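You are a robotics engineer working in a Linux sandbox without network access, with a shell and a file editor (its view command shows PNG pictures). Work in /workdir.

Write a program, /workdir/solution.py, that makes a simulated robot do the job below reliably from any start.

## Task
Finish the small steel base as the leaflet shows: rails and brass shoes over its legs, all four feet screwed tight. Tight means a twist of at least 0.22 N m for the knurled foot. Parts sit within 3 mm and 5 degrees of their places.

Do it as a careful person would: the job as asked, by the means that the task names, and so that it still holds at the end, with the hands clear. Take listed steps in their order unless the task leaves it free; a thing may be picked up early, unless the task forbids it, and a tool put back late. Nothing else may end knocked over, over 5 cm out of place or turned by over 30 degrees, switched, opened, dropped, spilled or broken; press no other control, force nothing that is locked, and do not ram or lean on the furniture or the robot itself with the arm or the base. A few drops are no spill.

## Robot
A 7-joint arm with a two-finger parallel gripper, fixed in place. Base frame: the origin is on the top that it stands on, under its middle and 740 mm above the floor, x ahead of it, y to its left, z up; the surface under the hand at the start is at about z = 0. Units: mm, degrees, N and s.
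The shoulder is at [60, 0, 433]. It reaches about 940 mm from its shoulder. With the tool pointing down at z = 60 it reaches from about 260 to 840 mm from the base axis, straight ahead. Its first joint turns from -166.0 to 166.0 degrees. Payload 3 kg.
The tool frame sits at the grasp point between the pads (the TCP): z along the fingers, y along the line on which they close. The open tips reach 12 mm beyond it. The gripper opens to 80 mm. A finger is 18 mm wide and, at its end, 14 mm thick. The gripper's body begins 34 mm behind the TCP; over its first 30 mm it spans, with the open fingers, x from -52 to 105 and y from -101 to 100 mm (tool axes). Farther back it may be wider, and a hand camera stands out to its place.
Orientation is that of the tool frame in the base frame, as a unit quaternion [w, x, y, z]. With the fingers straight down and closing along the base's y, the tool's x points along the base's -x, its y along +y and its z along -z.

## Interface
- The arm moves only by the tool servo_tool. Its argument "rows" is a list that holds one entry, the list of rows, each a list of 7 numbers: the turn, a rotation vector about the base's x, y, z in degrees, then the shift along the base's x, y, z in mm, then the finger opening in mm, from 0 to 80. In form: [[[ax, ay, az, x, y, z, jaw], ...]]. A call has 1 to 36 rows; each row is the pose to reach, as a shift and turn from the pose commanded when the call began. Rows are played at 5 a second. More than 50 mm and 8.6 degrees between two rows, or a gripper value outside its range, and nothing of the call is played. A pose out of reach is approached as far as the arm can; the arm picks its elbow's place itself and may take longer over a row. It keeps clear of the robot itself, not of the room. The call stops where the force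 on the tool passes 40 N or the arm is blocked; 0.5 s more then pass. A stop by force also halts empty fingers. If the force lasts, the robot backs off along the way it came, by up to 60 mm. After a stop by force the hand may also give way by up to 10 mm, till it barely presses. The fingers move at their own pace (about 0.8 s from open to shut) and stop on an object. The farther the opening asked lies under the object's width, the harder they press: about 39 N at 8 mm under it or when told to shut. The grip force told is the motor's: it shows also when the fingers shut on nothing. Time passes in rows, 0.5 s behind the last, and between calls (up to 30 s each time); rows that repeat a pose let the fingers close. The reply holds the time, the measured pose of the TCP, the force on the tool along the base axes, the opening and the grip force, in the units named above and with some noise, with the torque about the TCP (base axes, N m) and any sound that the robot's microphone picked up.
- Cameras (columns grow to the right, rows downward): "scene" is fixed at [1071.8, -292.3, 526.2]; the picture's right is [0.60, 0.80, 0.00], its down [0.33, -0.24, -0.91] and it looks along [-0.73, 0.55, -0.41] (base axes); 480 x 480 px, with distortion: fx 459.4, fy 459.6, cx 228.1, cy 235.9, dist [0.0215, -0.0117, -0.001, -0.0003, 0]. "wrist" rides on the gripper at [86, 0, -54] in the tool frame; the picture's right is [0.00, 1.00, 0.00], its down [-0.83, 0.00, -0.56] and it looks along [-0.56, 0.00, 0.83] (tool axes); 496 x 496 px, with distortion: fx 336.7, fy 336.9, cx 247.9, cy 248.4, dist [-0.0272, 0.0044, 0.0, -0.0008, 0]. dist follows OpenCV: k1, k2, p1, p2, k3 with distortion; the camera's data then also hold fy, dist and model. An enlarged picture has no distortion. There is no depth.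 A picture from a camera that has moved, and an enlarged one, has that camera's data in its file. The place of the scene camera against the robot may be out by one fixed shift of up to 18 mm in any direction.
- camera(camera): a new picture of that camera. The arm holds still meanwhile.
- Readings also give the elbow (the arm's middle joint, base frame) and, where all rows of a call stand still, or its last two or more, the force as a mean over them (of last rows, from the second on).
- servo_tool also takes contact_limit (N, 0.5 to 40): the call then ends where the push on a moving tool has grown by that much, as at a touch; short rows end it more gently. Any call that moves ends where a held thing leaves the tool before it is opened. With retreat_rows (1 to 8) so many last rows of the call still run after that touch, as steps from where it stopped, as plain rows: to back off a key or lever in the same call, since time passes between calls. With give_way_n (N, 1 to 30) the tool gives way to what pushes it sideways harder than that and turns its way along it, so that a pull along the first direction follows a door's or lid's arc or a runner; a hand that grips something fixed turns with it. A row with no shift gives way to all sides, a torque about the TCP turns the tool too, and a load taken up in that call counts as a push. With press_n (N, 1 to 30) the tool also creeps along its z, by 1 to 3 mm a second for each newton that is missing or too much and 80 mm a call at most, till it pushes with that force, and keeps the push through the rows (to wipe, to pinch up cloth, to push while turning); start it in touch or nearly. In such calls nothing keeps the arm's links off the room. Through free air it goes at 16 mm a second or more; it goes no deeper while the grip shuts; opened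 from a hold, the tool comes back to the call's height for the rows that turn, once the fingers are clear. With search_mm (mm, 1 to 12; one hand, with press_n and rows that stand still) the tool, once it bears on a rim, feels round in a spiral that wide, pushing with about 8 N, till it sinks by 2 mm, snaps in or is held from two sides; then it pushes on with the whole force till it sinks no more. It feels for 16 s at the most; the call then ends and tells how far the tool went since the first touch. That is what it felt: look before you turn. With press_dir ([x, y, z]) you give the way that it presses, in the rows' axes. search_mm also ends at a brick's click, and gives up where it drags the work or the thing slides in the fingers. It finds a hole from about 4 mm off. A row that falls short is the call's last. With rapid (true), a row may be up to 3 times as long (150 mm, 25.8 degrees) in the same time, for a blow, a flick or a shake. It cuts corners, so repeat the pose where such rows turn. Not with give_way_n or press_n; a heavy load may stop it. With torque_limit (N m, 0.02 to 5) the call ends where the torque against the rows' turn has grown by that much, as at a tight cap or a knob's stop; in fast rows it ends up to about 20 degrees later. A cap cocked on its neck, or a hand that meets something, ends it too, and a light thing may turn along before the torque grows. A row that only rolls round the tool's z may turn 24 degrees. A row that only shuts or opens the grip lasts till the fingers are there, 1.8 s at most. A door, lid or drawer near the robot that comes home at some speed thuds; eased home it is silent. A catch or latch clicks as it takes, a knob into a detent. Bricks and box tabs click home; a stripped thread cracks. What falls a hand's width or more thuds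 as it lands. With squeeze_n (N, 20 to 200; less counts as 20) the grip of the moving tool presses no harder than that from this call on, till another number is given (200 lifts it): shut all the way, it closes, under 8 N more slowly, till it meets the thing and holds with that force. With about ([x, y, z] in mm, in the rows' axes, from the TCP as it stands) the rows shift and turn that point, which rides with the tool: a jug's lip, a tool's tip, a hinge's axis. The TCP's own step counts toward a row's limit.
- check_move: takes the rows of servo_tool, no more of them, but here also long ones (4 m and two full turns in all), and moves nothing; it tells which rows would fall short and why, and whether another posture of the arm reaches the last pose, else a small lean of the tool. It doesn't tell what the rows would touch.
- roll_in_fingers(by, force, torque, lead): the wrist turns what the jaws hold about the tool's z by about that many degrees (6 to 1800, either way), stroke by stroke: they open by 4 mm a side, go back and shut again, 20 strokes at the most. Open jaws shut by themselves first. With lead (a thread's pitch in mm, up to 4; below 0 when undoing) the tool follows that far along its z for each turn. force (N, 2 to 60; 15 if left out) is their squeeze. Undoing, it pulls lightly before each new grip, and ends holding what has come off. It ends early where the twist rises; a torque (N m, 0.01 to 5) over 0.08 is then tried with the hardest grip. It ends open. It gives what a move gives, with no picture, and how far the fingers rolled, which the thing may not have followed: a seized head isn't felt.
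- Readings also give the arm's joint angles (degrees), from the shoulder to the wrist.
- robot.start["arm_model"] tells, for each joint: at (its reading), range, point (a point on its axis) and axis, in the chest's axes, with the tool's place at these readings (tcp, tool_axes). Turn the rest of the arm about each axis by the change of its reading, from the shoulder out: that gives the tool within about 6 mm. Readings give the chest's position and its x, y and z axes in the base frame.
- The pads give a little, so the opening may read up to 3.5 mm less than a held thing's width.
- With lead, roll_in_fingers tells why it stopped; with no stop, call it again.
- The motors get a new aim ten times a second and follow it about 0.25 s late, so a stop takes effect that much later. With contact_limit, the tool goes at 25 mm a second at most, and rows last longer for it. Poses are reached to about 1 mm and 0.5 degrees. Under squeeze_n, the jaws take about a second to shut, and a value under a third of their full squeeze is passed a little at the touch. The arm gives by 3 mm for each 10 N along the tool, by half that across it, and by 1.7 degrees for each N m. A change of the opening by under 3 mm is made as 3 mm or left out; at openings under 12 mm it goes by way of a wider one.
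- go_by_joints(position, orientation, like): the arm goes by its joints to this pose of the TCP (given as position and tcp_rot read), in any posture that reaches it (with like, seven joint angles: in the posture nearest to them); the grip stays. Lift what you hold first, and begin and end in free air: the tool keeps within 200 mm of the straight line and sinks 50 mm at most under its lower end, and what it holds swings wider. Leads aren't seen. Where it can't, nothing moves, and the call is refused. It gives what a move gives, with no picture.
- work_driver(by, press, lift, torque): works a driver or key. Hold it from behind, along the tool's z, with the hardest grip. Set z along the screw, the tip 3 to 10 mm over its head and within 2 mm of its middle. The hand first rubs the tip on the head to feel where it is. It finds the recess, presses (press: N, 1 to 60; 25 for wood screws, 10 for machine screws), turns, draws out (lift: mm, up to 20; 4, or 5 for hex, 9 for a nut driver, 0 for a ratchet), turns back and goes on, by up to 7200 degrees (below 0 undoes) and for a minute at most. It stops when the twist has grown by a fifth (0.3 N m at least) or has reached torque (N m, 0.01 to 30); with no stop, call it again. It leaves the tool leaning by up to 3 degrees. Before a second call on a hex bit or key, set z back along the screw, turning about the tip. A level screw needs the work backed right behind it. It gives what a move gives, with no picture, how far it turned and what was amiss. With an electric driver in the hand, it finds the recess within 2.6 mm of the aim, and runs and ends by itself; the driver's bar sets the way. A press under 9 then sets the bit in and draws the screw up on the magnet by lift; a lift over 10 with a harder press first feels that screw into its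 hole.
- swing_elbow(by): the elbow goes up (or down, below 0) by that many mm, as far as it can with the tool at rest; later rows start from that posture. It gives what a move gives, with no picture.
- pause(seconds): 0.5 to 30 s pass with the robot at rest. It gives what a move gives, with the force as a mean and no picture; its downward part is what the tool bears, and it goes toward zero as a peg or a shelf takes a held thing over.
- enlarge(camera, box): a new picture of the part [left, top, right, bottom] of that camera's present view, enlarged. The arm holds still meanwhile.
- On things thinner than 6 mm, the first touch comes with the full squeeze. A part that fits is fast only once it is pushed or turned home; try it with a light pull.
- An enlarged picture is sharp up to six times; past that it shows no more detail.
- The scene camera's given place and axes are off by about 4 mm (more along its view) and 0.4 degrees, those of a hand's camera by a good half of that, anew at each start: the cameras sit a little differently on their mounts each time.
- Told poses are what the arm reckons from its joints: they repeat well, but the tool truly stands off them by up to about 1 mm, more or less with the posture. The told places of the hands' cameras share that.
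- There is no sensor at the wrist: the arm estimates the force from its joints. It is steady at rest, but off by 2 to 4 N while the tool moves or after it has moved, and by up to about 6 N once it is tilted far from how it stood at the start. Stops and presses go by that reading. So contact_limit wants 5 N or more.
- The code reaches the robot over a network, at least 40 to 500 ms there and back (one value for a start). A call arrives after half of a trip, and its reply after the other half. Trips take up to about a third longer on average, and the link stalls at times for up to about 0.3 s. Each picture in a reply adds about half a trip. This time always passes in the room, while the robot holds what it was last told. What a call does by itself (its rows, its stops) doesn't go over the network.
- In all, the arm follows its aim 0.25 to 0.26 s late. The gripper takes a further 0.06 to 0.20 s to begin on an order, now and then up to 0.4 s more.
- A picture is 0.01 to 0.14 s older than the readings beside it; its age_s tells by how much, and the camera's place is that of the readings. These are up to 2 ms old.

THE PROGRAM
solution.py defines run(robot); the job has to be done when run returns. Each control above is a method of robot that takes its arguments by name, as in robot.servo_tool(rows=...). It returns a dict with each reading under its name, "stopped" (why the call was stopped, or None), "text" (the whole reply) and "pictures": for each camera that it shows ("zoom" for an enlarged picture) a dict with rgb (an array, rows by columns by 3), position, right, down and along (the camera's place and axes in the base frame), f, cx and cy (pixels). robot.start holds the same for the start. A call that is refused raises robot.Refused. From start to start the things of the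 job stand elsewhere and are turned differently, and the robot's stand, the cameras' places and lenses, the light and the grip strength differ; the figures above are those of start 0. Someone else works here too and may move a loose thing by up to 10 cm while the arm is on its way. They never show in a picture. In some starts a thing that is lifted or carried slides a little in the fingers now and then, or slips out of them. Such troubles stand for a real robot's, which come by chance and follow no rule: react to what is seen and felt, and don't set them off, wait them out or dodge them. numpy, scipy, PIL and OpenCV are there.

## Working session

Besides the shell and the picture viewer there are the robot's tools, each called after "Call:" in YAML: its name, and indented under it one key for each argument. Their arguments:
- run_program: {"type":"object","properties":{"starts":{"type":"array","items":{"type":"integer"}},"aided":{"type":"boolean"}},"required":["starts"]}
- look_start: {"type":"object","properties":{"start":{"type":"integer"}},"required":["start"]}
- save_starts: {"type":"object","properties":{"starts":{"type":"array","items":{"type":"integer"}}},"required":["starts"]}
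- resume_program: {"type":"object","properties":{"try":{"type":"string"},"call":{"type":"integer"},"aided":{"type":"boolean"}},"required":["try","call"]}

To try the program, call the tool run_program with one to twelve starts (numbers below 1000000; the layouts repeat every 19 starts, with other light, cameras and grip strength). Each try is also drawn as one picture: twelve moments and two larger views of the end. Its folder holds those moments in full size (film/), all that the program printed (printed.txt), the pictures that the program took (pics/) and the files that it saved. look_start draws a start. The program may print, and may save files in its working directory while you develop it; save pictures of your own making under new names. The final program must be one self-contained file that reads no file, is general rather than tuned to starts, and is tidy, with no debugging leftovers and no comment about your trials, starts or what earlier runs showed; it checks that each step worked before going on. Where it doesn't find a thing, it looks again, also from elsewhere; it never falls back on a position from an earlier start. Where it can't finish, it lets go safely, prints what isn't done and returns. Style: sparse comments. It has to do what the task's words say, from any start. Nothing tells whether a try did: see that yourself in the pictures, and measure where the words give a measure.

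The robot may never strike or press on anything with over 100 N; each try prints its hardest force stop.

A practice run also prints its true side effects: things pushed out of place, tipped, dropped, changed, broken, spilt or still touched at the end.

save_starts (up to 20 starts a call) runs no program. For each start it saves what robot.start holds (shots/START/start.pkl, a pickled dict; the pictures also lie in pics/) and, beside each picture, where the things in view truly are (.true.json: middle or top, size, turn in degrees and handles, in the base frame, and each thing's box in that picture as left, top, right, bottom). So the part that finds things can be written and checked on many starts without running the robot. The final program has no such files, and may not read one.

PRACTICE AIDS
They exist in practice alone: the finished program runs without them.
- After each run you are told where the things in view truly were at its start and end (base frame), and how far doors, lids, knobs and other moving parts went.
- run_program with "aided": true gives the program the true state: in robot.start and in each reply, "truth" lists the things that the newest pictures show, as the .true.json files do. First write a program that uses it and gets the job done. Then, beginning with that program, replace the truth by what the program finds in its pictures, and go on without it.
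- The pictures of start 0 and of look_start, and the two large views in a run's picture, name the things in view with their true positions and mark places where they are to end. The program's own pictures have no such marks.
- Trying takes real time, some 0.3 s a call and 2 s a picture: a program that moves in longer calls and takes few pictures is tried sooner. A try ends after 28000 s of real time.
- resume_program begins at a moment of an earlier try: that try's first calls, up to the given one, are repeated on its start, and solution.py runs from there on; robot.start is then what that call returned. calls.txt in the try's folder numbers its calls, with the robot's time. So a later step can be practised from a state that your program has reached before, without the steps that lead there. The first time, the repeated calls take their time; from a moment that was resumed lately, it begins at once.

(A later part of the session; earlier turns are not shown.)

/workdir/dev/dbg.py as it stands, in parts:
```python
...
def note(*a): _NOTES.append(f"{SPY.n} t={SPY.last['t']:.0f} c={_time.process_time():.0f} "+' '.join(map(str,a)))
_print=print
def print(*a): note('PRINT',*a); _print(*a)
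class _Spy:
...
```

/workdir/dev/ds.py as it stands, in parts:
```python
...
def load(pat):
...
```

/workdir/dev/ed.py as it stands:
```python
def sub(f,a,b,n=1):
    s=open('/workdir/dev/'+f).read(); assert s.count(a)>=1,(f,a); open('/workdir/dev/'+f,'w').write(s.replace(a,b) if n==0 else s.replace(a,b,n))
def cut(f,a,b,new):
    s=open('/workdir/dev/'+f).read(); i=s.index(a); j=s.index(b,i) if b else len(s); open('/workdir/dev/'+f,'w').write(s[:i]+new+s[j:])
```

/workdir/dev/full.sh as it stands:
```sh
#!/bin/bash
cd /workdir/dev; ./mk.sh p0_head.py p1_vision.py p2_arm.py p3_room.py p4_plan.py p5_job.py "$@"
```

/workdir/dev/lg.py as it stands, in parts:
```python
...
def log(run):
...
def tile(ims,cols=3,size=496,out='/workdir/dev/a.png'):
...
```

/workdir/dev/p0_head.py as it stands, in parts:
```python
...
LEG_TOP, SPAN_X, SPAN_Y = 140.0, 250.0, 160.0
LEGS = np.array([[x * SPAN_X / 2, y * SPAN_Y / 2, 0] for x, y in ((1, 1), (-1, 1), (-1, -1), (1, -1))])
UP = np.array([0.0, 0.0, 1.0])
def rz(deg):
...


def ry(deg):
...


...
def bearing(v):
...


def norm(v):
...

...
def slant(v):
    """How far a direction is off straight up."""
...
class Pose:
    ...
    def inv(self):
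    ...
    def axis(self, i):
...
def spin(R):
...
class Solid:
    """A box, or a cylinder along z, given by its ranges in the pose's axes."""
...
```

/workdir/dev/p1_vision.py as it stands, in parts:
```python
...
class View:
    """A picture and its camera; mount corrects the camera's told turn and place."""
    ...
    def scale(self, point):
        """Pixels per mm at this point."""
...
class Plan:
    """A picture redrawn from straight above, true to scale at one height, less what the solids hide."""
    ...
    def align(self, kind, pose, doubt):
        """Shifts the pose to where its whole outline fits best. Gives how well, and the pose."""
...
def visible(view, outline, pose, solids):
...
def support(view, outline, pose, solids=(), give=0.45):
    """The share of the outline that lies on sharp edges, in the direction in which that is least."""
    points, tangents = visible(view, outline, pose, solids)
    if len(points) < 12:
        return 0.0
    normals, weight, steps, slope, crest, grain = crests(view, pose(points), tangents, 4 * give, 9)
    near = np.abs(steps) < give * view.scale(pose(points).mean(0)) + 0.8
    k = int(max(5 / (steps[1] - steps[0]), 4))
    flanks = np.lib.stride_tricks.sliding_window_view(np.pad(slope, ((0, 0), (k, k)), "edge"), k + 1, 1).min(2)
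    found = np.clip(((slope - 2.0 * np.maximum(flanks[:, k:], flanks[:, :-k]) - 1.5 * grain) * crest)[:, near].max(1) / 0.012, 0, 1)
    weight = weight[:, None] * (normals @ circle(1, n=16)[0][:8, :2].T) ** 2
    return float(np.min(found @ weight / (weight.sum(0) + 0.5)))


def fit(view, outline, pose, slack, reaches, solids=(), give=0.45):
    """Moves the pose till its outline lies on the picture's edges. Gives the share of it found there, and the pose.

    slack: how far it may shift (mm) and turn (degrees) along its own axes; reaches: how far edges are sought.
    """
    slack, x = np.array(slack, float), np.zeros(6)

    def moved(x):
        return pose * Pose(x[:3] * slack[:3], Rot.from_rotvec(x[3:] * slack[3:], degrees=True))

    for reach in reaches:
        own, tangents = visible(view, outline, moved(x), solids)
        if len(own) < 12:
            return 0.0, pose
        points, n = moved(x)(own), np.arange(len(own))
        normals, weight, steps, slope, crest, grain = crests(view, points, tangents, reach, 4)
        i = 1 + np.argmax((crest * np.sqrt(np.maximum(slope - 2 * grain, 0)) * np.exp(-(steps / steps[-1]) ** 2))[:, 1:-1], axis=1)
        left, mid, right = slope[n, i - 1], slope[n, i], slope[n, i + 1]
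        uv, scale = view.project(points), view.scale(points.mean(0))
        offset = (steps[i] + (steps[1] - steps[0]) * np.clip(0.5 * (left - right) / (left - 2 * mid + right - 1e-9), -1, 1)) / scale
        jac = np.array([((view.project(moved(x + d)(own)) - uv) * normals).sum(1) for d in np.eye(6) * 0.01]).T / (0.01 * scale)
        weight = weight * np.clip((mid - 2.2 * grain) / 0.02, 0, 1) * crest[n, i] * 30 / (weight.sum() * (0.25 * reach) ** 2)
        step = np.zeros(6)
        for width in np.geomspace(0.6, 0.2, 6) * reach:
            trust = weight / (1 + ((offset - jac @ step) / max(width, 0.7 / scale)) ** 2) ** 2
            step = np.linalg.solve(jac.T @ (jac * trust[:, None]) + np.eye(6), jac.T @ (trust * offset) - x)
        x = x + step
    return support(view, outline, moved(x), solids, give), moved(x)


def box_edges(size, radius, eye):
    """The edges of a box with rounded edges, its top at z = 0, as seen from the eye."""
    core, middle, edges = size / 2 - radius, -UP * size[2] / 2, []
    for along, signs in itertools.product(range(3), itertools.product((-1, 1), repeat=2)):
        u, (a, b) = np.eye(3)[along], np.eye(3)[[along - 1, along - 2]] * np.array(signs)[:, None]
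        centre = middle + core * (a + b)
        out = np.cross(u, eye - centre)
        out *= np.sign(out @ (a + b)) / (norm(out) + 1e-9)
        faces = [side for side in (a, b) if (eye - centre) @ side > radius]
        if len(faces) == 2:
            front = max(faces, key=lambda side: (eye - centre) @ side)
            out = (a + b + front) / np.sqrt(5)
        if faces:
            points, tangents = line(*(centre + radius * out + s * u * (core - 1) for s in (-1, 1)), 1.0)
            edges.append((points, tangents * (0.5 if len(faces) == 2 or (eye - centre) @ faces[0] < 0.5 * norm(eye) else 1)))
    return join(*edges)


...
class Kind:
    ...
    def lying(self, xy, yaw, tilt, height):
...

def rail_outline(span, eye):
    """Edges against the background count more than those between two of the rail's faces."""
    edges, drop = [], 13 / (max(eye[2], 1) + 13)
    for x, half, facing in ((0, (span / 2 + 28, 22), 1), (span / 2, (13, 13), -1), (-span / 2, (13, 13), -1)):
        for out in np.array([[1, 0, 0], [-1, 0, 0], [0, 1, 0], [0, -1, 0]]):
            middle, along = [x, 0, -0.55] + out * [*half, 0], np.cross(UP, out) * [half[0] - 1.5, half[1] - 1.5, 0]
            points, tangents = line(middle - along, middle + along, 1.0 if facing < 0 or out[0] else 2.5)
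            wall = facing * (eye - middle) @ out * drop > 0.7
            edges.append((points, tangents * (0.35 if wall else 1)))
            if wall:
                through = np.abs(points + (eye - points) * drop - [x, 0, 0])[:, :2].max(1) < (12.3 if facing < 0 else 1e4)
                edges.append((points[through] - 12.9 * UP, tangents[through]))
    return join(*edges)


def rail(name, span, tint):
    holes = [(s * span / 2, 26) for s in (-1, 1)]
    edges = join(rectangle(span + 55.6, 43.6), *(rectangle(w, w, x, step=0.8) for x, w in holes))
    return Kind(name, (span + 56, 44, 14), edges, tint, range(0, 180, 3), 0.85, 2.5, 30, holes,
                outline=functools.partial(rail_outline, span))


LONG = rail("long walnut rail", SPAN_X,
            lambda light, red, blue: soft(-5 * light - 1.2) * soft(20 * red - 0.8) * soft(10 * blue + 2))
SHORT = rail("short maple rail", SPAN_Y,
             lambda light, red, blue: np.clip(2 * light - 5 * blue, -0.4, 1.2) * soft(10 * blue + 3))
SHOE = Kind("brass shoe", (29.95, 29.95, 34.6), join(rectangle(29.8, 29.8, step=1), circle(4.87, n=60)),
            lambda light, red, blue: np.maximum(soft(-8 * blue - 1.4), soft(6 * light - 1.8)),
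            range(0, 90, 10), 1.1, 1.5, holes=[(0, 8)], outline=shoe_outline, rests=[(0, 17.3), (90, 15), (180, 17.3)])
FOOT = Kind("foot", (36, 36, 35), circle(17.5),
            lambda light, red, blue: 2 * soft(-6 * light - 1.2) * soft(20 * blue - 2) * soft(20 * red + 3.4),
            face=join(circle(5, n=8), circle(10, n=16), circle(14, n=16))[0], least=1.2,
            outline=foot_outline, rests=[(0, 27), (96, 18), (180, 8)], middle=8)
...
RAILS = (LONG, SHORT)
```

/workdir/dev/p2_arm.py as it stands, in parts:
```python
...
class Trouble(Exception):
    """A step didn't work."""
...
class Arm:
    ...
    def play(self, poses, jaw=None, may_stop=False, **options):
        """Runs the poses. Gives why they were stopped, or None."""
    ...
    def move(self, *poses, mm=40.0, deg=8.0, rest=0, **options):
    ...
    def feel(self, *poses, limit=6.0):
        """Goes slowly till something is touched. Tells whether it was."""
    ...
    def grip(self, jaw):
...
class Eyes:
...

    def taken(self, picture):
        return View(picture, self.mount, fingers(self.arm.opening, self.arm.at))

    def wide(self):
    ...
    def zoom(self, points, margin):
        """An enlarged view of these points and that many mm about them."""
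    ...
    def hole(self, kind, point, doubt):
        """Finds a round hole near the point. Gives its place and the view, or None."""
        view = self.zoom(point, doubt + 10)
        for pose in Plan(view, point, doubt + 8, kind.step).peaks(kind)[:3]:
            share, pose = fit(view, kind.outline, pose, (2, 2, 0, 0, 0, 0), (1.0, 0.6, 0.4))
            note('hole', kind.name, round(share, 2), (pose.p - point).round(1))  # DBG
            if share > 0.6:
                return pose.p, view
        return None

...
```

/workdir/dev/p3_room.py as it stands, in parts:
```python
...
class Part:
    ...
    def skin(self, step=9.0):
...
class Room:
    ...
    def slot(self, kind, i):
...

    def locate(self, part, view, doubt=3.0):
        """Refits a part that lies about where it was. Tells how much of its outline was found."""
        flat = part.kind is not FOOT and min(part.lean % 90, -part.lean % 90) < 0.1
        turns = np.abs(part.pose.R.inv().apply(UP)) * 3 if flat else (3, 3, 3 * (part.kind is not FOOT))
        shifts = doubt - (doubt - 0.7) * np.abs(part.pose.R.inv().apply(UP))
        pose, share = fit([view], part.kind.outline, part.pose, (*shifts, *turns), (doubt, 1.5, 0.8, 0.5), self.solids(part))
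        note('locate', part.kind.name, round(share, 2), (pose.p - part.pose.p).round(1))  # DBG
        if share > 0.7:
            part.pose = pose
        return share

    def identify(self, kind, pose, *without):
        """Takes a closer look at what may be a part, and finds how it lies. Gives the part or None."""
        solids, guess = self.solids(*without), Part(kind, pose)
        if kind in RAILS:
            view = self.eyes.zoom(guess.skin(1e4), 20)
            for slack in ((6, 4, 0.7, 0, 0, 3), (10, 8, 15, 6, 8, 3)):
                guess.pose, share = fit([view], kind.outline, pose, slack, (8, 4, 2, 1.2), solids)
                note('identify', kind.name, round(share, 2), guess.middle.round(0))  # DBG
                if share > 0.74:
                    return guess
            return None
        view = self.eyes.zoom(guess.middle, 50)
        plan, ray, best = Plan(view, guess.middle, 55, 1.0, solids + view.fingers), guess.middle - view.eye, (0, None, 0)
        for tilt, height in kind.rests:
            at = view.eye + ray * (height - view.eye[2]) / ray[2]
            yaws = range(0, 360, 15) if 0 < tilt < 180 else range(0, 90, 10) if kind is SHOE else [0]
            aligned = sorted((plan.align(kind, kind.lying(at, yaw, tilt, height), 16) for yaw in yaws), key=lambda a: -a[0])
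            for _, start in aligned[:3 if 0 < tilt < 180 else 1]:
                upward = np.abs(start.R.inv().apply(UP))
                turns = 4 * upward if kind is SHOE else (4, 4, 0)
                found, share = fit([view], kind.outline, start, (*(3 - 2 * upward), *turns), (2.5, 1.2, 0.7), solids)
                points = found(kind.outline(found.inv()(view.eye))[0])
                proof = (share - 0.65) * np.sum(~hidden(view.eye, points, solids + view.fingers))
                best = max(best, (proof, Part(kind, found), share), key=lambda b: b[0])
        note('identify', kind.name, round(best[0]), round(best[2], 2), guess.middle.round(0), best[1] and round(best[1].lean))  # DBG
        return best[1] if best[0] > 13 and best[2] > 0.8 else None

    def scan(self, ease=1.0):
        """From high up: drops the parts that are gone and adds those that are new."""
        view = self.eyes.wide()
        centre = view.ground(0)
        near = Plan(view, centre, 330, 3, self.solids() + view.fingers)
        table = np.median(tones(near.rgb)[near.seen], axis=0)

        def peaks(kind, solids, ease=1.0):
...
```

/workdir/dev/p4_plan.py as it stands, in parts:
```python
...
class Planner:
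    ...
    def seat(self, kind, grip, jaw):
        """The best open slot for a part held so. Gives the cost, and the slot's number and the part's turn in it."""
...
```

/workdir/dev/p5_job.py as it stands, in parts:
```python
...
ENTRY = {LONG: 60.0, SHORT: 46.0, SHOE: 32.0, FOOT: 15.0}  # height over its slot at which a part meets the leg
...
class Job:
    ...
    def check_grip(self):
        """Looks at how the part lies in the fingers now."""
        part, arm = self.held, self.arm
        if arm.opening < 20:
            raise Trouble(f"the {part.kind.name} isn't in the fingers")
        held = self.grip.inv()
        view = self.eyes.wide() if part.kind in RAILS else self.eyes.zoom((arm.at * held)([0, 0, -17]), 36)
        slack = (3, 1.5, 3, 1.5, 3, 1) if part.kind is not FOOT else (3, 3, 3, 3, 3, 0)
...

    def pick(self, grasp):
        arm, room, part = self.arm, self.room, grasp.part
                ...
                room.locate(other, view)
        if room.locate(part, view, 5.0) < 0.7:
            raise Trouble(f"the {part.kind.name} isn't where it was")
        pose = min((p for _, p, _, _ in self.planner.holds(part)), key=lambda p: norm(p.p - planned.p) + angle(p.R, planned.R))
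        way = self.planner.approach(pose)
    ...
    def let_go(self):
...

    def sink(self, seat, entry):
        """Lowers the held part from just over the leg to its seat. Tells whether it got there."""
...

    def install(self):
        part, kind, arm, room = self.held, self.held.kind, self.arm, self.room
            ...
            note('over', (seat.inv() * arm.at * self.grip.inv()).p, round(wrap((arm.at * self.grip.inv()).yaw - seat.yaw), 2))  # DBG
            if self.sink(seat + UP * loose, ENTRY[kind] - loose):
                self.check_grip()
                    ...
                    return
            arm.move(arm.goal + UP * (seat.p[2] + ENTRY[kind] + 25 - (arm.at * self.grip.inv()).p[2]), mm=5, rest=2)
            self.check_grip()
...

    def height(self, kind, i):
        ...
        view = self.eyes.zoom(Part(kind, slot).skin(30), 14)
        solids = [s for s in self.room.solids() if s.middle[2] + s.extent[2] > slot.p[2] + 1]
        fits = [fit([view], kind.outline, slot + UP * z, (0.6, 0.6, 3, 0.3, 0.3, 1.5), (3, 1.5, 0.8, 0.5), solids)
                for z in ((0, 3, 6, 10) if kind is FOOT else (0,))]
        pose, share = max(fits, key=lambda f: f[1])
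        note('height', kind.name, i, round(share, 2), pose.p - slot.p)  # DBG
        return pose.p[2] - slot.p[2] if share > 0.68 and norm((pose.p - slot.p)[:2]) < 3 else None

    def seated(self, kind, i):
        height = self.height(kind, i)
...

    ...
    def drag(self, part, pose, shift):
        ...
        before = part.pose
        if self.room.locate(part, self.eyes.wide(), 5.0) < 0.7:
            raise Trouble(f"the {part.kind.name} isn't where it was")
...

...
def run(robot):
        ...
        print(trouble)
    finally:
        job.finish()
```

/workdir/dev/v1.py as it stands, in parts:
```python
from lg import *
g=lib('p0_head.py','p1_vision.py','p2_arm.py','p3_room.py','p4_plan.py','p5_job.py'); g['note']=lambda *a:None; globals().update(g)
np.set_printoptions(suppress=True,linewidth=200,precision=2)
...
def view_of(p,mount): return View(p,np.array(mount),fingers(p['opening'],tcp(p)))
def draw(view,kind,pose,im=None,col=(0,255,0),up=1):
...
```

View /workdir/dev/a.png

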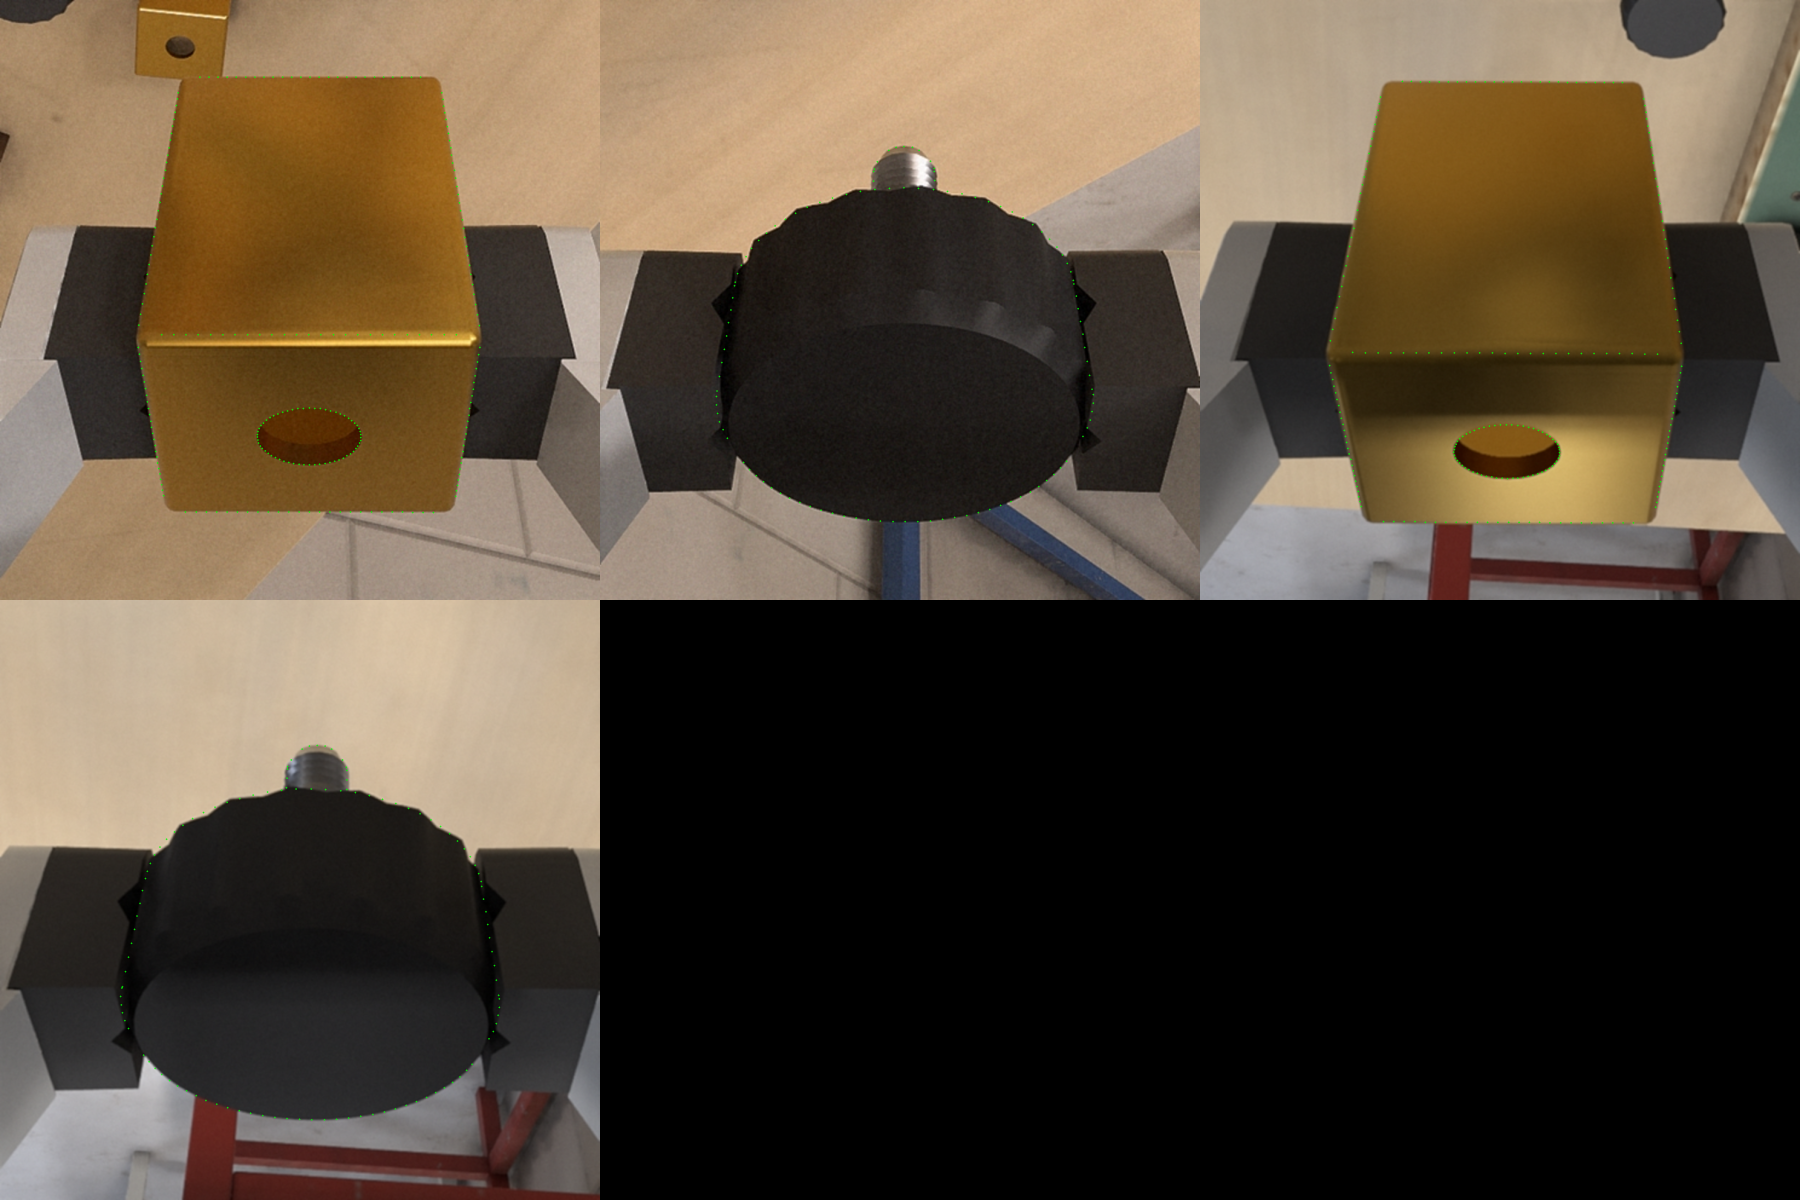

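```bash
cd /workdir/dev
python3 - <<'E'
from ed import *
f='p1_vision.py'
sub(f,'''"""The share of the outline that lies on sharp edges, in the direction in which that is least."""''','''"""The share of the outline that lies on sharp edges, for each direction in the picture."""''')
sub(f,'''    if len(points) < 12:
        return 0.0
''','''    if len(points) < 12:
        return np.zeros(8)
''')
sub(f,'return float(np.min(found @ weight / (weight.sum(0) + 0.5)))','return found @ weight / (weight.sum(0) + 0.5)')
sub(f,'return support(view, outline, moved(x), solids, give), moved(x)','return support(view, outline, moved(x), solids, give).min(), moved(x)')
sub(f,'Gives the share of it found there, and the pose.','Gives the least share found, and the pose.')
sub(f,'''def box_edges(''','''def best_of(fits):
    return max(fits, key=lambda f: f[0])


def box_edges(''')
f='p2_arm.py'
sub(f,'''    def taken(self, picture):
''','''    def taken(self, picture):
        self.arm.at = View(picture).pose * self.arm.camera.inv()
''')
sub(f,'if share > 0.6:','if share > 0.5:')
f='p3_room.py'
cut(f,'    def locate(','    def scan(','''    def locate(self, part, view):
        """Refits a part that lies about where it was. Tells whether it is there."""
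        kind, solids, upward = part.kind, self.solids(part), np.abs(part.pose.R.inv().apply(UP))
        plan = Plan(view, part.middle, kind.size[0] / 2 + 45, 0.8, solids + view.fingers)
        flat = kind is not FOOT and upward.max() > 0.9999
        slack = (*(3 - 2.2 * upward), *(3 * upward if flat else (3, 3, 3 * (kind is not FOOT))))
        share, pose = best_of(fit(view, kind.outline, start, slack, (2.5, 1.2, 0.6), solids, 0.6)
                              for start in (part.pose, plan.align(kind, part.pose, 9)[1]))
        note('locate', part.kind.name, round(share, 2), (pose.p - part.pose.p).round(1))  # DBG
        if share > 0.62:
            part.pose = pose
        return share > 0.62

    def identify(self, kind, pose, *without):
        """Takes a closer look at what may be a part, and finds how it lies. Gives the part or None."""
        solids, middle, fits = self.solids(*without), pose(kind.middle), []
        view = self.eyes.zoom(Part(kind, pose).skin(1e4), 30)
        plan, ray = Plan(view, middle, kind.size[0] / 2 + 40, 1.0, solids + view.fingers), middle - view.eye
        for tilt, height in kind.rests:
            at = view.eye + ray * (height - view.eye[2]) / ray[2]
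            yaws = (pose.yaw + np.arange(-3, 4) if kind in RAILS else range(0, 360, 15) if 0 < tilt < 180 else
                    range(0, 90, 10) if kind is SHOE else [0])
            aligned = sorted((plan.align(kind, kind.lying(at, yaw, tilt, height), 16) for yaw in yaws), key=lambda a: -a[0])
            for _, start in aligned[:3 if 0 < tilt < 180 else 1]:
                upward = np.abs(start.R.inv().apply(UP))
                slack = (*(3 - 2.2 * upward), *((4, 4, 0) if kind is FOOT else 4 * upward))
                share, found = fit(view, kind.outline, start, slack, (2.5, 1.2, 0.7), solids, 0.7)
                if kind in RAILS and share < 0.65:
                    share, found = fit(view, kind.outline, start, (10, 8, 15, 6, 8, 3), (8, 4, 2, 1.2), solids, 0.7)
                    share -= 0.1
                seen = len(visible(view, kind.outline, found, solids)[0]) / len(kind.outline(found.inv()(view.eye))[0])
                fits.append((share - 0.08 * (tilt > 0) - max(0.6 - seen, 0), Part(kind, found)))
        share, part = best_of(fits)
        note('identify', kind.name, np.round([f[0] for f in fits], 2), part.middle.round(0), round(part.lean))  # DBG
        return part if share > 0.62 else None

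''')
f='p5_job.py'
cut(f,'        held = self.grip.inv()\n        view = self.eyes.wide() if','    def pick(','''        kind, held = part.kind, self.grip.inv()
        view = self.eyes.wide() if kind in RAILS else self.eyes.zoom((arm.at * held)([0, 0, -17]), 36)
        slack = (3, 3, 3, 3, 3, 0) if kind is FOOT else (3, 1.5, 3, 1.5, 3, 1)
        fits = [fit(view, kind.outline, arm.at * held, slack, (2.5, 1.2, 0.7, 0.45))]
        for pitch in (0, -5, 5, -11, 11, -19, 19, -30, 30, -42, 42):
            if best_of(fits)[0] > (0.86 if pitch in (0, -5, 5) else 0.7):
                break
            pose = arm.at * spin(ry(pitch)) * held
            if kind in RAILS:
                pose = fit(view, kind.outline, pose, (0, *slack[1:]), (5, 2.5, 1))[1]
            slid = [pose + (pose.axis(0) if kind in RAILS else view.axes[:, 1]) * s for s in np.arange(-14, 14.1, 1.0)]
            slid.sort(key=lambda p: -support(view, kind.outline, p, give=0.7).mean())
            fits += [fit(view, kind.outline, p, slack, (2, 1.2, 0.7, 0.45)) for p in slid[:3]]
        share, pose = best_of(fits)
        note('grip', round(fits[0][0], 2), round(share, 2), len(fits), (arm.at.inv() * pose).p - held.p, round(slant((arm.at * held).R.inv().apply(pose.axis(2))), 1))  # DBG
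        if share < 0.6:
            raise Trouble(f"the {kind.name} wasn't made out in the fingers")
        part.pose, self.grip = pose, pose.inv() * arm.at

''')
sub(f,'''        if room.locate(part, view, 5.0) < 0.7:
            raise Trouble(f"the {part.kind.name} isn't where it was")
''','''        if not room.locate(part, view):
            room.loose.remove(part)
            again = part.kind not in RAILS and room.identify(part.kind, part.pose)
            if not again:
                raise Trouble(f"the {part.kind.name} isn't where it was")
            room.loose.append(again)
            return False
''')
sub(f,'if self.room.locate(part, self.eyes.wide(), 5.0) < 0.7:','if not self.room.locate(part, self.eyes.wide()):')
cut(f,'    def sink(','    def install(','''    def sink(self, seat):
        """Lowers the held part to this pose, and circles a little where it catches. Tells whether it got there."""
        arm, goal = self.arm, seat * self.grip + UP * -1.0
        for attempt in range(5):
            arm.feel(goal, limit=6 if attempt < 3 else 9)
            height = arm.at.p[2] - goal.p[2] - 1
            note('sink', round(height, 1), (arm.at.p - goal.p)[:2])  # DBG
            if height < 1.5:
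                return True
            if attempt in (1, 3):
                centre = goal + UP * (height - 0.5)
                arm.play([centre + rz(1200 * s).apply([2.8 * np.sin(np.pi * s), 0, 0]) for s in np.linspace(0, 1, 34)],
                         may_stop=True)
        return False

''')
cut(f,'            if self.sink(seat + UP * loose','            arm.move(arm.goal + UP * (seat.p[2]','''            entered = seat + UP * (ENTRY[kind] - 10 if kind in RAILS else loose)
            if self.sink(entered):
                self.check_grip()
                high = max(part.pose([s * kind.size[0] / 2, 0, 0])[2] for s in (-1, 1)) - entered.p[2]
                note('entered', round(high, 1), round(part.lean, 1))  # DBG
                if high < 5.5 and (kind not in RAILS or self.sink(seat)):
                    self.let_go()
                    room.loose.remove(part)
                    if not self.seated(kind, i):
                        raise Trouble(f"the {kind.name} wasn't seen in its place")
                    return
''')
cut(f,'        solids = [s for s in self.room.solids() if s.middle','    def seated(','''        solids = [s for s in self.room.solids() if s.middle[2] + s.extent[2] > slot.p[2] + 1]
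        solids += [Solid(15, 15, (-60, 0), self.room.base * Pose(leg)) for leg in LEGS if kind in RAILS]
        share, pose = best_of(fit(view, kind.outline, slot + UP * z, (1, 1, 3, 0.3, 0.3, 1.5), (2.5, 1.2, 0.6), solids, 0.6)
                              for z in ((0, 2, 4, 6, 8, 11) if kind is FOOT else (0,)))
        note('height', kind.name, i, round(share, 2), pose.p - slot.p)  # DBG
        return pose.p[2] - slot.p[2] if share > 0.55 and norm((pose.p - slot.p)[:2]) < 3 else None

''')
sub('dbg.py',"def print(*a): note('PRINT',*a); _print(*a)","""class _Abort(BaseException): pass
_MAXT=5
def print(*a):
    note('PRINT',*a); _print(*a)
    if sum('looking again' in n for n in _NOTES)==_MAXT and 'looking again' in str(a): Job.finish=lambda s:None; raise _Abort""")
sub('dbg.py',"    finally:\n","    except _Abort: pass\n    finally:\n")
E
./full.sh; cat > v6.py <<'E'
from v1 import *
g['note']=lambda *a:print(*a)
class R:
    def __init__(s,n): s.start=pickle.load(open(f'/workdir/shots/{n}/start.pkl','rb'))
L=log('015_start4'); M=np.array([-0.07,-0.21,0.05,0.62,-1.33,-4.63])
job=Job(R(4)); job.eyes.mount=M; room=job.room; room.base=Pose([500,25.7,140],rz(180))
def feed(n):
    job.arm.opening=L[n]['opening']; job.eyes.wide=lambda:job.eyes.taken(L[n]); job.eyes.zoom=lambda *a:job.eyes.taken(L[n]); return job.eyes.wide()
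for n,K,x,y,yaw in ((50,LONG,761,105,90),(51,LONG,694,107,87),(52,SHORT,311,-42,90),(53,SHORT,242,-105,87),(55,SHOE,567,167,0),(56,SHOE,576,302,0),(58,FOOT,573,245,0),(87,LONG,775,57,90)):
    feed(n); t0=time.time(); room.identify(K,Pose([x,y,K.size[2]],rz(yaw)))
for n in (99,113,238,254,340,355,149,162,177,196,276,298):
    feed(n); p=L[n]; T=job.arm.at
    t=min((t for t in p['truth'] if 'long' in t['name']),key=lambda t:-t['centre'][2])
    P=Pose(np.array(t['centre'])+[0,0,7],rz(bearing(T.axis(0)))); P=P+T.axis(1)*((T.p-P.p)@T.axis(1))
    for d in (0,7):
        job.held=Part(LONG,P); job.grip=(P*Pose([d,0,0])).inv()*T; t0=time.time()
        try: job.check_grip()
        except Trouble as e: print(e)
        print('   ',n,job.grip.inv()([125,0,0]),round(time.time()-t0,1))
E
sed -i '1a import time' v6.py; python3 v6.py | paste -sd' ' | sed 's/ grip/\ngrip/g; s/ identify/\nidentify/g'
```

```text
identify long walnut rail [0.98] [763. 105.   7.] 0
identify long walnut rail [0.99] [694. 107.   7.] 0
identify short maple rail [0.66] [311. -42.   7.] 0
identify short maple rail [0.52] [ 242. -105.    7.] 0
identify brass shoe [0.91 0.47 0.45 0.44 0.6 ] [567. 166.  17.] 0
identify brass shoe [0.82 0.41 0.41 0.44 0.53] [576. 301.  17.] 0
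identify foot [0.99 0.12 0.18 0.16 0.59] [572. 244.  27.] 2
identify long walnut rail [0.97] [776.  57.   6.] 0
grip 0.98 0.98 1 [-1.61  0.51  0.96] 0.3     99 [66.55  0.83 13.26] 0.0
grip 0.15 0.98 4 [-8.55  0.54 -0.12] 0.4     99 [66.52  0.82 13.27] 0.3
grip 0.76 0.9 4 [0.32 0.42 0.29] 0.6     113 [66.78  0.83 13.38] 0.3
grip 0.37 0.89 4 [-6.71  0.48 -0.97] 0.6     113 [66.64  0.83 13.37] 0.3
grip 0.98 0.98 1 [-0.89  0.48  0.91] 0.5     238 [57.27  0.76 23.44] 0.0
grip 0.03 0.98 4 [-7.46  0.5  -1.43] 0.5     238 [57.28  0.77 23.51] 0.3
grip 0.99 0.99 1 [-0.3   0.5   1.47] 0.2     254 [57.28  0.77 23.35] 0.0
grip 0.54 0.98 4 [-7.04  0.48 -0.66] 0.3     254 [57.25  0.77 23.2 ] 0.3
grip 0.93 0.93 1 [-0.22  0.94 -0.15] 0.3     340 [52.44  1.06 11.41] 0.0
grip 0.15 0.92 4 [-7.18  0.88 -0.98] 0.2     340 [52.43  1.05 11.45] 0.3
grip 0.94 0.94 1 [-0.29  0.49  0.59] 1.1     355 [52.42  0.86 11.5 ] 0.0
grip 0.11 0.95 4 [-7.21  0.49 -0.53] 1.1     355 [52.42  0.85 11.49] 0.3
grip 0.95 0.95 1 [-1.55  0.8   1.25] 0.9     149 [58.43  0.55 38.05] 0.0
grip 0.24 0.95 4 [-7.67  0.86 -2.17] 1.0     149 [58.41  0.57 38.04] 0.3
grip 0.86 0.86 4 [-0.22  0.86  1.38] 1.6     162 [58.75  0.73 38.49] 0.3
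grip 0.33 0.91 10 [-7.82  0.53 -0.44] 2.0     162 [58.57  0.84 37.74] 0.8
grip 0.91 0.91 1 [-0.84  0.67  2.76] 2.4     177 [58.91  0.86 37.59] 0.0
grip 0.32 0.93 4 [-5.72  0.92 -1.52] 1.6     177 [59.11  0.63 38.55] 0.3
grip 0.4 0.69 34 [-0.28  0.79  1.06] 2.6     196 [58.94  0.64 37.7 ] 3.0
grip 0.31 0.63 34 [-5.86  0.9  -2.37] 2.7     196 [59.37  0.65 37.86] 2.8
grip 0.95 0.95 1 [-0.75  0.59  0.85] 0.2     276 [57.66  0.67 22.65] 0.0
grip 0.49 0.95 4 [-7.52  0.58 -1.21] 0.4     276 [57.64  0.66 22.49] 0.3
grip 0.96 0.96 1 [-0.32  0.6   1.19] 0.4     298 [57.94  0.63 21.86] 0.0
grip 0.11 0.96 4 [-7.01  0.6  -1.  ] 0.4     298 [57.92  0.63 21.81] 0.3
```

```bash
cd /workdir/dev; cat > v7.py <<'E'
from v1 import *
L=log('015_start4'); M=np.array([-0.07,-0.21,0.05,0.62,-1.33,-4.63]); ims=[]
for n,P in ((52,Pose([312,-42.5,14],rz(90))),(53,Pose([242,-106,14],rz(87)))):
    v=view_of(L[n],M); s,F=fit(v,SHORT.outline,P,(3,3,.8,0,0,4),(2.5,1.2,.7),give=.7); print(s,F.p,support(v,SHORT.outline,F,give=.7),v.scale(F.p))
    ims.append(draw(v,SHORT,F,up=2))
tile(ims,2,900)
E
python3 v7.py
```

```text
0.6387431875161651 [311.26 -41.84  13.71] [0.68 0.69 0.68 0.66 0.64 0.64 0.65 0.66] 1.9109417602085712
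0.6210025538329369 [ 241.85 -105.35   13.89] [0.67 0.68 0.67 0.64 0.63 0.62 0.63 0.64] 1.9297201989532613
```

View /workdir/dev/a.png

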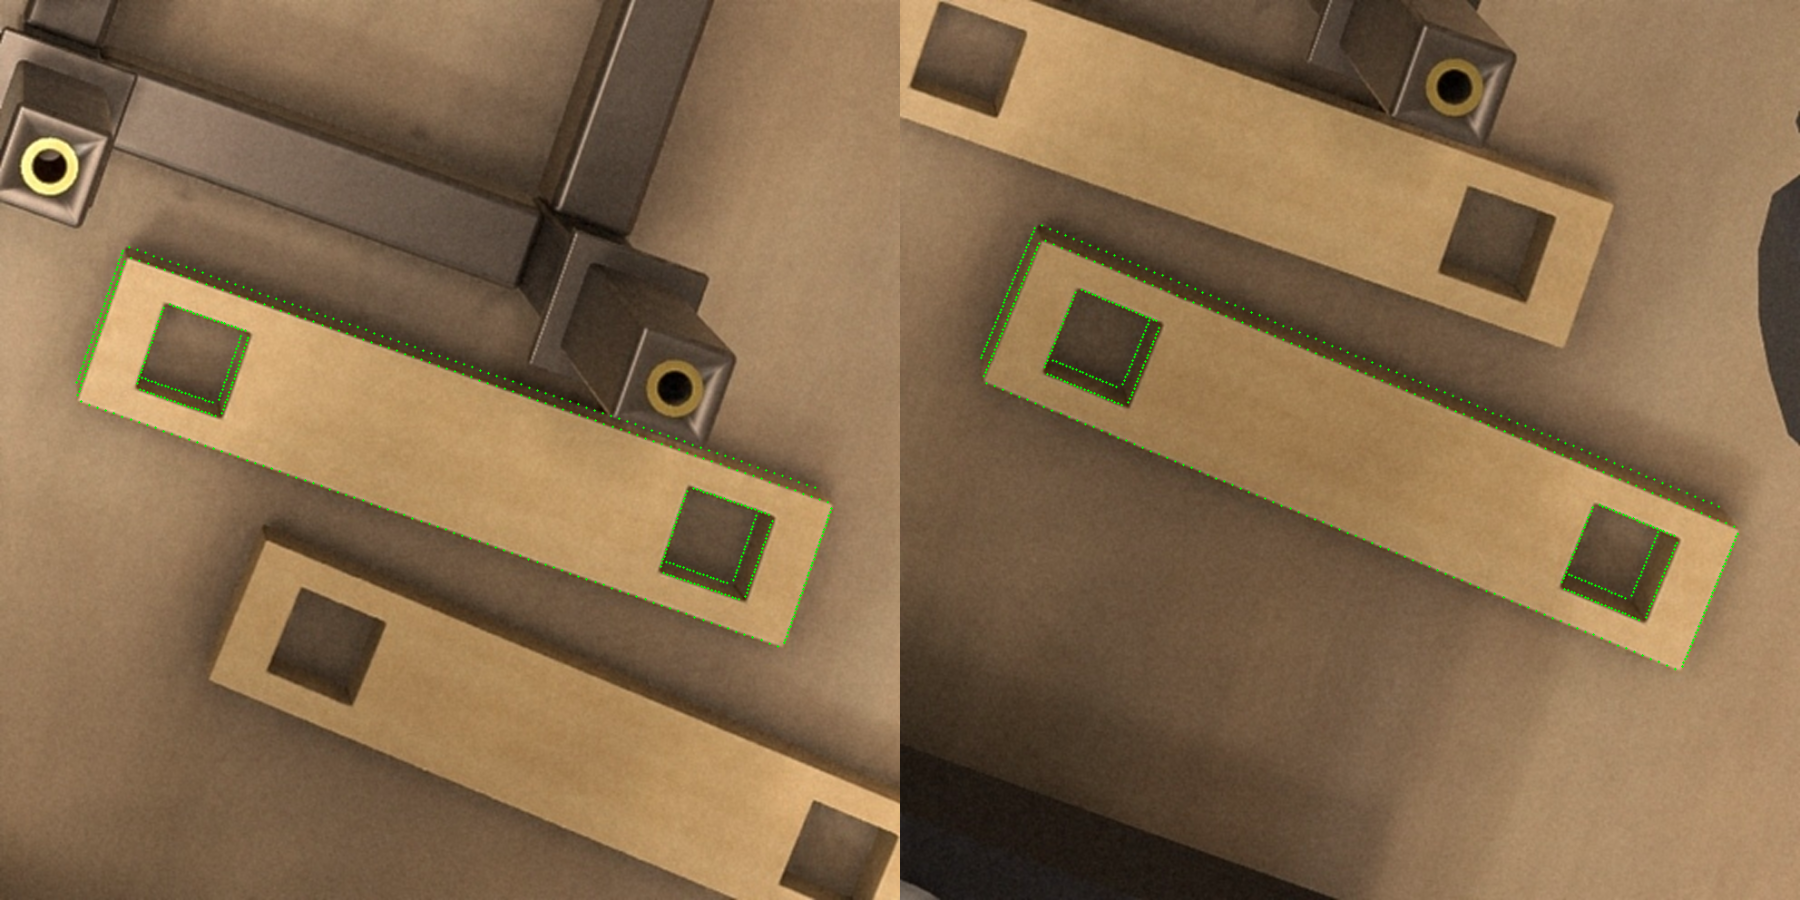

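```bash
cd /workdir/dev; python3 - <<'E'
from ed import *
f='p1_vision.py'
sub(f,'''def rail_outline(span, eye):
    """Edges against the background count more than those between two of the rail's faces."""''','''def rail_outline(span, upper, lower, eye):
    """upper and lower are the weights of the two edges of a wall that is in view."""''')
sub(f,'tangents * (0.35 if wall else 1)','tangents * (upper if wall else 1)')
sub(f,'tangents[through]))','tangents[through] * lower))')
sub(f,'def rail(name, span, tint):','def rail(name, span, weights, tint):')
sub(f,'functools.partial(rail_outline, span)','functools.partial(rail_outline, span, *weights)')
sub(f,'rail("long walnut rail", SPAN_X,','rail("long walnut rail", SPAN_X, (0.35, 1.0),')
sub(f,'rail("short maple rail", SPAN_Y,','rail("short maple rail", SPAN_Y, (1.0, 0.25),')
E
python3 v7.py; ./full.sh
```

```text
0.9060081276107811 [310.95 -42.36  12.67] [0.92 0.92 0.92 0.91 0.91 0.91 0.91 0.91] 1.908369626333809
0.9020567134119327 [ 241.35 -105.94   12.77] [0.91 0.91 0.91 0.91 0.9  0.9  0.9  0.91] 1.9269174376279925
```

Call:
run_program:
  starts: [4,2,10]
  aided: true

```text
start 4: the program ran to its end; ended at 1003 s after 447 calls; force stops 0; side effects: none; picture: runs/016_start4/film.png
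truly, at the start (base frame, mm): long walnut rail middle [694.0, 106.0, 7.0], turned -92.0 degrees; long walnut rail middle [763.0, 105.0, 7.0], turned -90.0 degrees; short maple rail middle [312.0, -43.0, 7.0], turned -90.0 degrees; short maple rail middle [242.0, -107.0, 7.0], turned -93.0 degrees; brass leg shoe middle [567.0, 165.0, 17.0], turned -125.0 degrees; brass leg shoe middle [450.0, 289.0, 17.0], turned -65.0 degrees; brass leg shoe middle [576.0, 300.0, 17.0], turned 107.0 degrees; brass leg shoe middle [508.0, 173.0, 17.0], turned -153.0 degrees; knurled foot middle [299.0, 295.0, 18.0], turned 95.0 degrees; knurled foot middle [573.0, 244.0, 18.0], turned -83.0 degrees; knurled foot middle [391.0, 312.0, 18.0], turned 7.0 degrees; knurled foot middle [231.0, 264.0, 18.0], turned -137.0 degrees; small steel base middle [500.0, 25.0, 70.0], turned 180.0 degrees
truly, at the end (base frame, mm): long walnut rail middle [497.0, 105.0, 87.0], turned 179.0 degrees; long walnut rail middle [494.0, -55.0, 87.0], turned 179.0 degrees; short maple rail middle [621.0, 24.0, 101.0], turned -91.0 degrees; short maple rail middle [371.0, 27.0, 101.0], turned -91.0 degrees; brass leg shoe middle [620.0, -56.0, 125.0], turned 179.0 degrees; brass leg shoe middle [369.0, -53.0, 125.0], turned -91.0 degrees; brass leg shoe middle [622.0, 103.0, 125.0], turned -1.0 degrees; brass leg shoe middle [372.0, 106.0, 125.0], turned 89.0 degrees; knurled foot middle [299.0, 295.0, 18.0], turned 95.0 degrees; knurled foot middle [573.0, 244.0, 18.0], turned -83.0 degrees; knurled foot middle [369.0, -53.0, 148.0], turned 156.0 degrees; knurled foot middle [231.0, 264.0, 18.0], turned -137.0 degrees
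the arm was stopped: it fell short; looking again
the arm was stopped: it fell short; looking again
the arm was stopped: it fell short; looking again
the arm was stopped: it fell short; looking again
the arm was stopped: it fell short; looking again

start 2: the program ran to its end; ended at 1206 s after 581 calls; force stops 0; side effects: none; picture: runs/016_start2/film.png
truly, at the start (base frame, mm): long walnut rail middle [84.0, 333.0, 7.0], turned 94.0 degrees; long walnut rail middle [-30.0, 320.0, 7.0], turned -104.0 degrees; short maple rail middle [502.0, 473.0, 7.0], turned 101.0 degrees; short maple rail middle [608.0, 429.0, 7.0], turned 92.0 degrees; brass leg shoe middle [259.0, 42.0, 17.0], turned -12.0 degrees; brass leg shoe middle [287.0, 151.0, 17.0], turned 101.0 degrees; brass leg shoe middle [308.0, 220.0, 17.0], turned 90.0 degrees; brass leg shoe middle [547.0, 271.0, 17.0], turned 100.0 degrees; knurled foot middle [212.0, 160.0, 18.0], turned 92.0 degrees; knurled foot middle [586.0, 127.0, 18.0], turned 37.0 degrees; knurled foot middle [549.0, 210.0, 22.0], turned 0.0 degrees; knurled foot middle [617.0, 210.0, 22.0], turned 0.0 degrees; small steel base middle [300.0, 375.0, 70.0], turned 0.0 degrees
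truly, at the end (base frame, mm): long walnut rail middle [294.0, 454.0, 87.0], turned -1.0 degrees; long walnut rail middle [292.0, 295.0, 87.0], turned -1.0 degrees; short maple rail middle [418.0, 374.0, 101.0], turned 89.0 degrees; short maple rail middle [169.0, 376.0, 101.0], turned 89.0 degrees; brass leg shoe middle [419.0, 453.0, 125.0], turned 89.0 degrees; brass leg shoe middle [167.0, 296.0, 125.0], turned 178.0 degrees; brass leg shoe middle [169.0, 456.0, 125.0], turned 90.0 degrees; brass leg shoe middle [418.0, 294.0, 125.0], turned -1.0 degrees; knurled foot middle [212.0, 160.0, 18.0], turned 92.0 degrees; knurled foot middle [168.0, 296.0, 147.0], turned 140.0 degrees; knurled foot middle [549.0, 210.0, 22.0], turned 0.0 degrees; knurled foot middle [617.0, 210.0, 22.0], turned 0.0 degrees
the long walnut rail isn't where it was; looking again
the foot wasn't made out in the fingers; looking again
the base wasn't found; looking again
the foot wasn't seen in its leg; looking again
the base wasn't found; looking again

start 10: the program ran to its end; ended at 819 s after 369 calls; force stops 0; side effects: none; picture: runs/016_start10/film.png
truly, at the start (base frame, mm): long walnut rail middle [635.0, 356.0, 7.0], turned 140.0 degrees; long walnut rail middle [739.0, 430.0, 7.0], turned -34.0 degrees; short maple rail middle [370.0, -78.0, 7.0], turned -49.0 degrees; brass leg shoe middle [446.0, 303.0, 17.0], turned -140.0 degrees; brass leg shoe middle [395.0, 355.0, 17.0], turned 23.0 degrees; brass leg shoe middle [336.0, 392.0, 17.0], turned 161.0 degrees; brass leg shoe middle [202.0, 143.0, 17.0], turned -63.0 degrees; knurled foot middle [266.0, 167.0, 18.0], turned -79.0 degrees; knurled foot middle [469.0, 386.0, 18.0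], turned -34.0 degrees; knurled foot middle [255.0, 100.0, 22.0], turned -135.0 degrees; knurled foot middle [418.0, 232.0, 18.0], turned 0.0 degrees; small steel base middle [548.0, 159.0, 70.0], turned -135.0 degrees
truly, at the end (base frame, mm): long walnut rail middle [492.0, 217.0, 87.0], turned 45.0 degrees; long walnut rail middle [604.0, 104.0, 87.0], turned 45.0 degrees; short maple rail middle [636.0, 249.0, 101.0], turned -45.0 degrees; short maple rail middle [459.0, 72.0, 101.0], turned -45.0 degrees; brass leg shoe middle [516.0, 16.0, 125.0], turned -45.0 degrees; brass leg shoe middle [403.0, 129.0, 125.0], turned 45.0 degrees; brass leg shoe middle [579.0, 305.0, 125.0], turned 135.0 degrees; brass leg shoe middle [693.0, 192.0, 125.0], turned 45.0 degrees; knurled foot middle [266.0, 167.0, 18.0], turned -79.0 degrees; knurled foot middle [403.0, 128.0, 147.0], turned -49.0 degrees; knurled foot middle [255.0, 100.0, 22.0], turned -135.0 degrees; knurled foot middle [418.0, 232.0, 18.0], turned 0.0 degrees; small steel base middle [548.0, 160.0, 70.0], turned -135.0 degrees
no free way for the hand was found; looking again
no free way for the hand was found; looking again
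no free way for the hand was found; looking again
no free way for the hand was found; looking again
no free way for the hand was found; looking again
```

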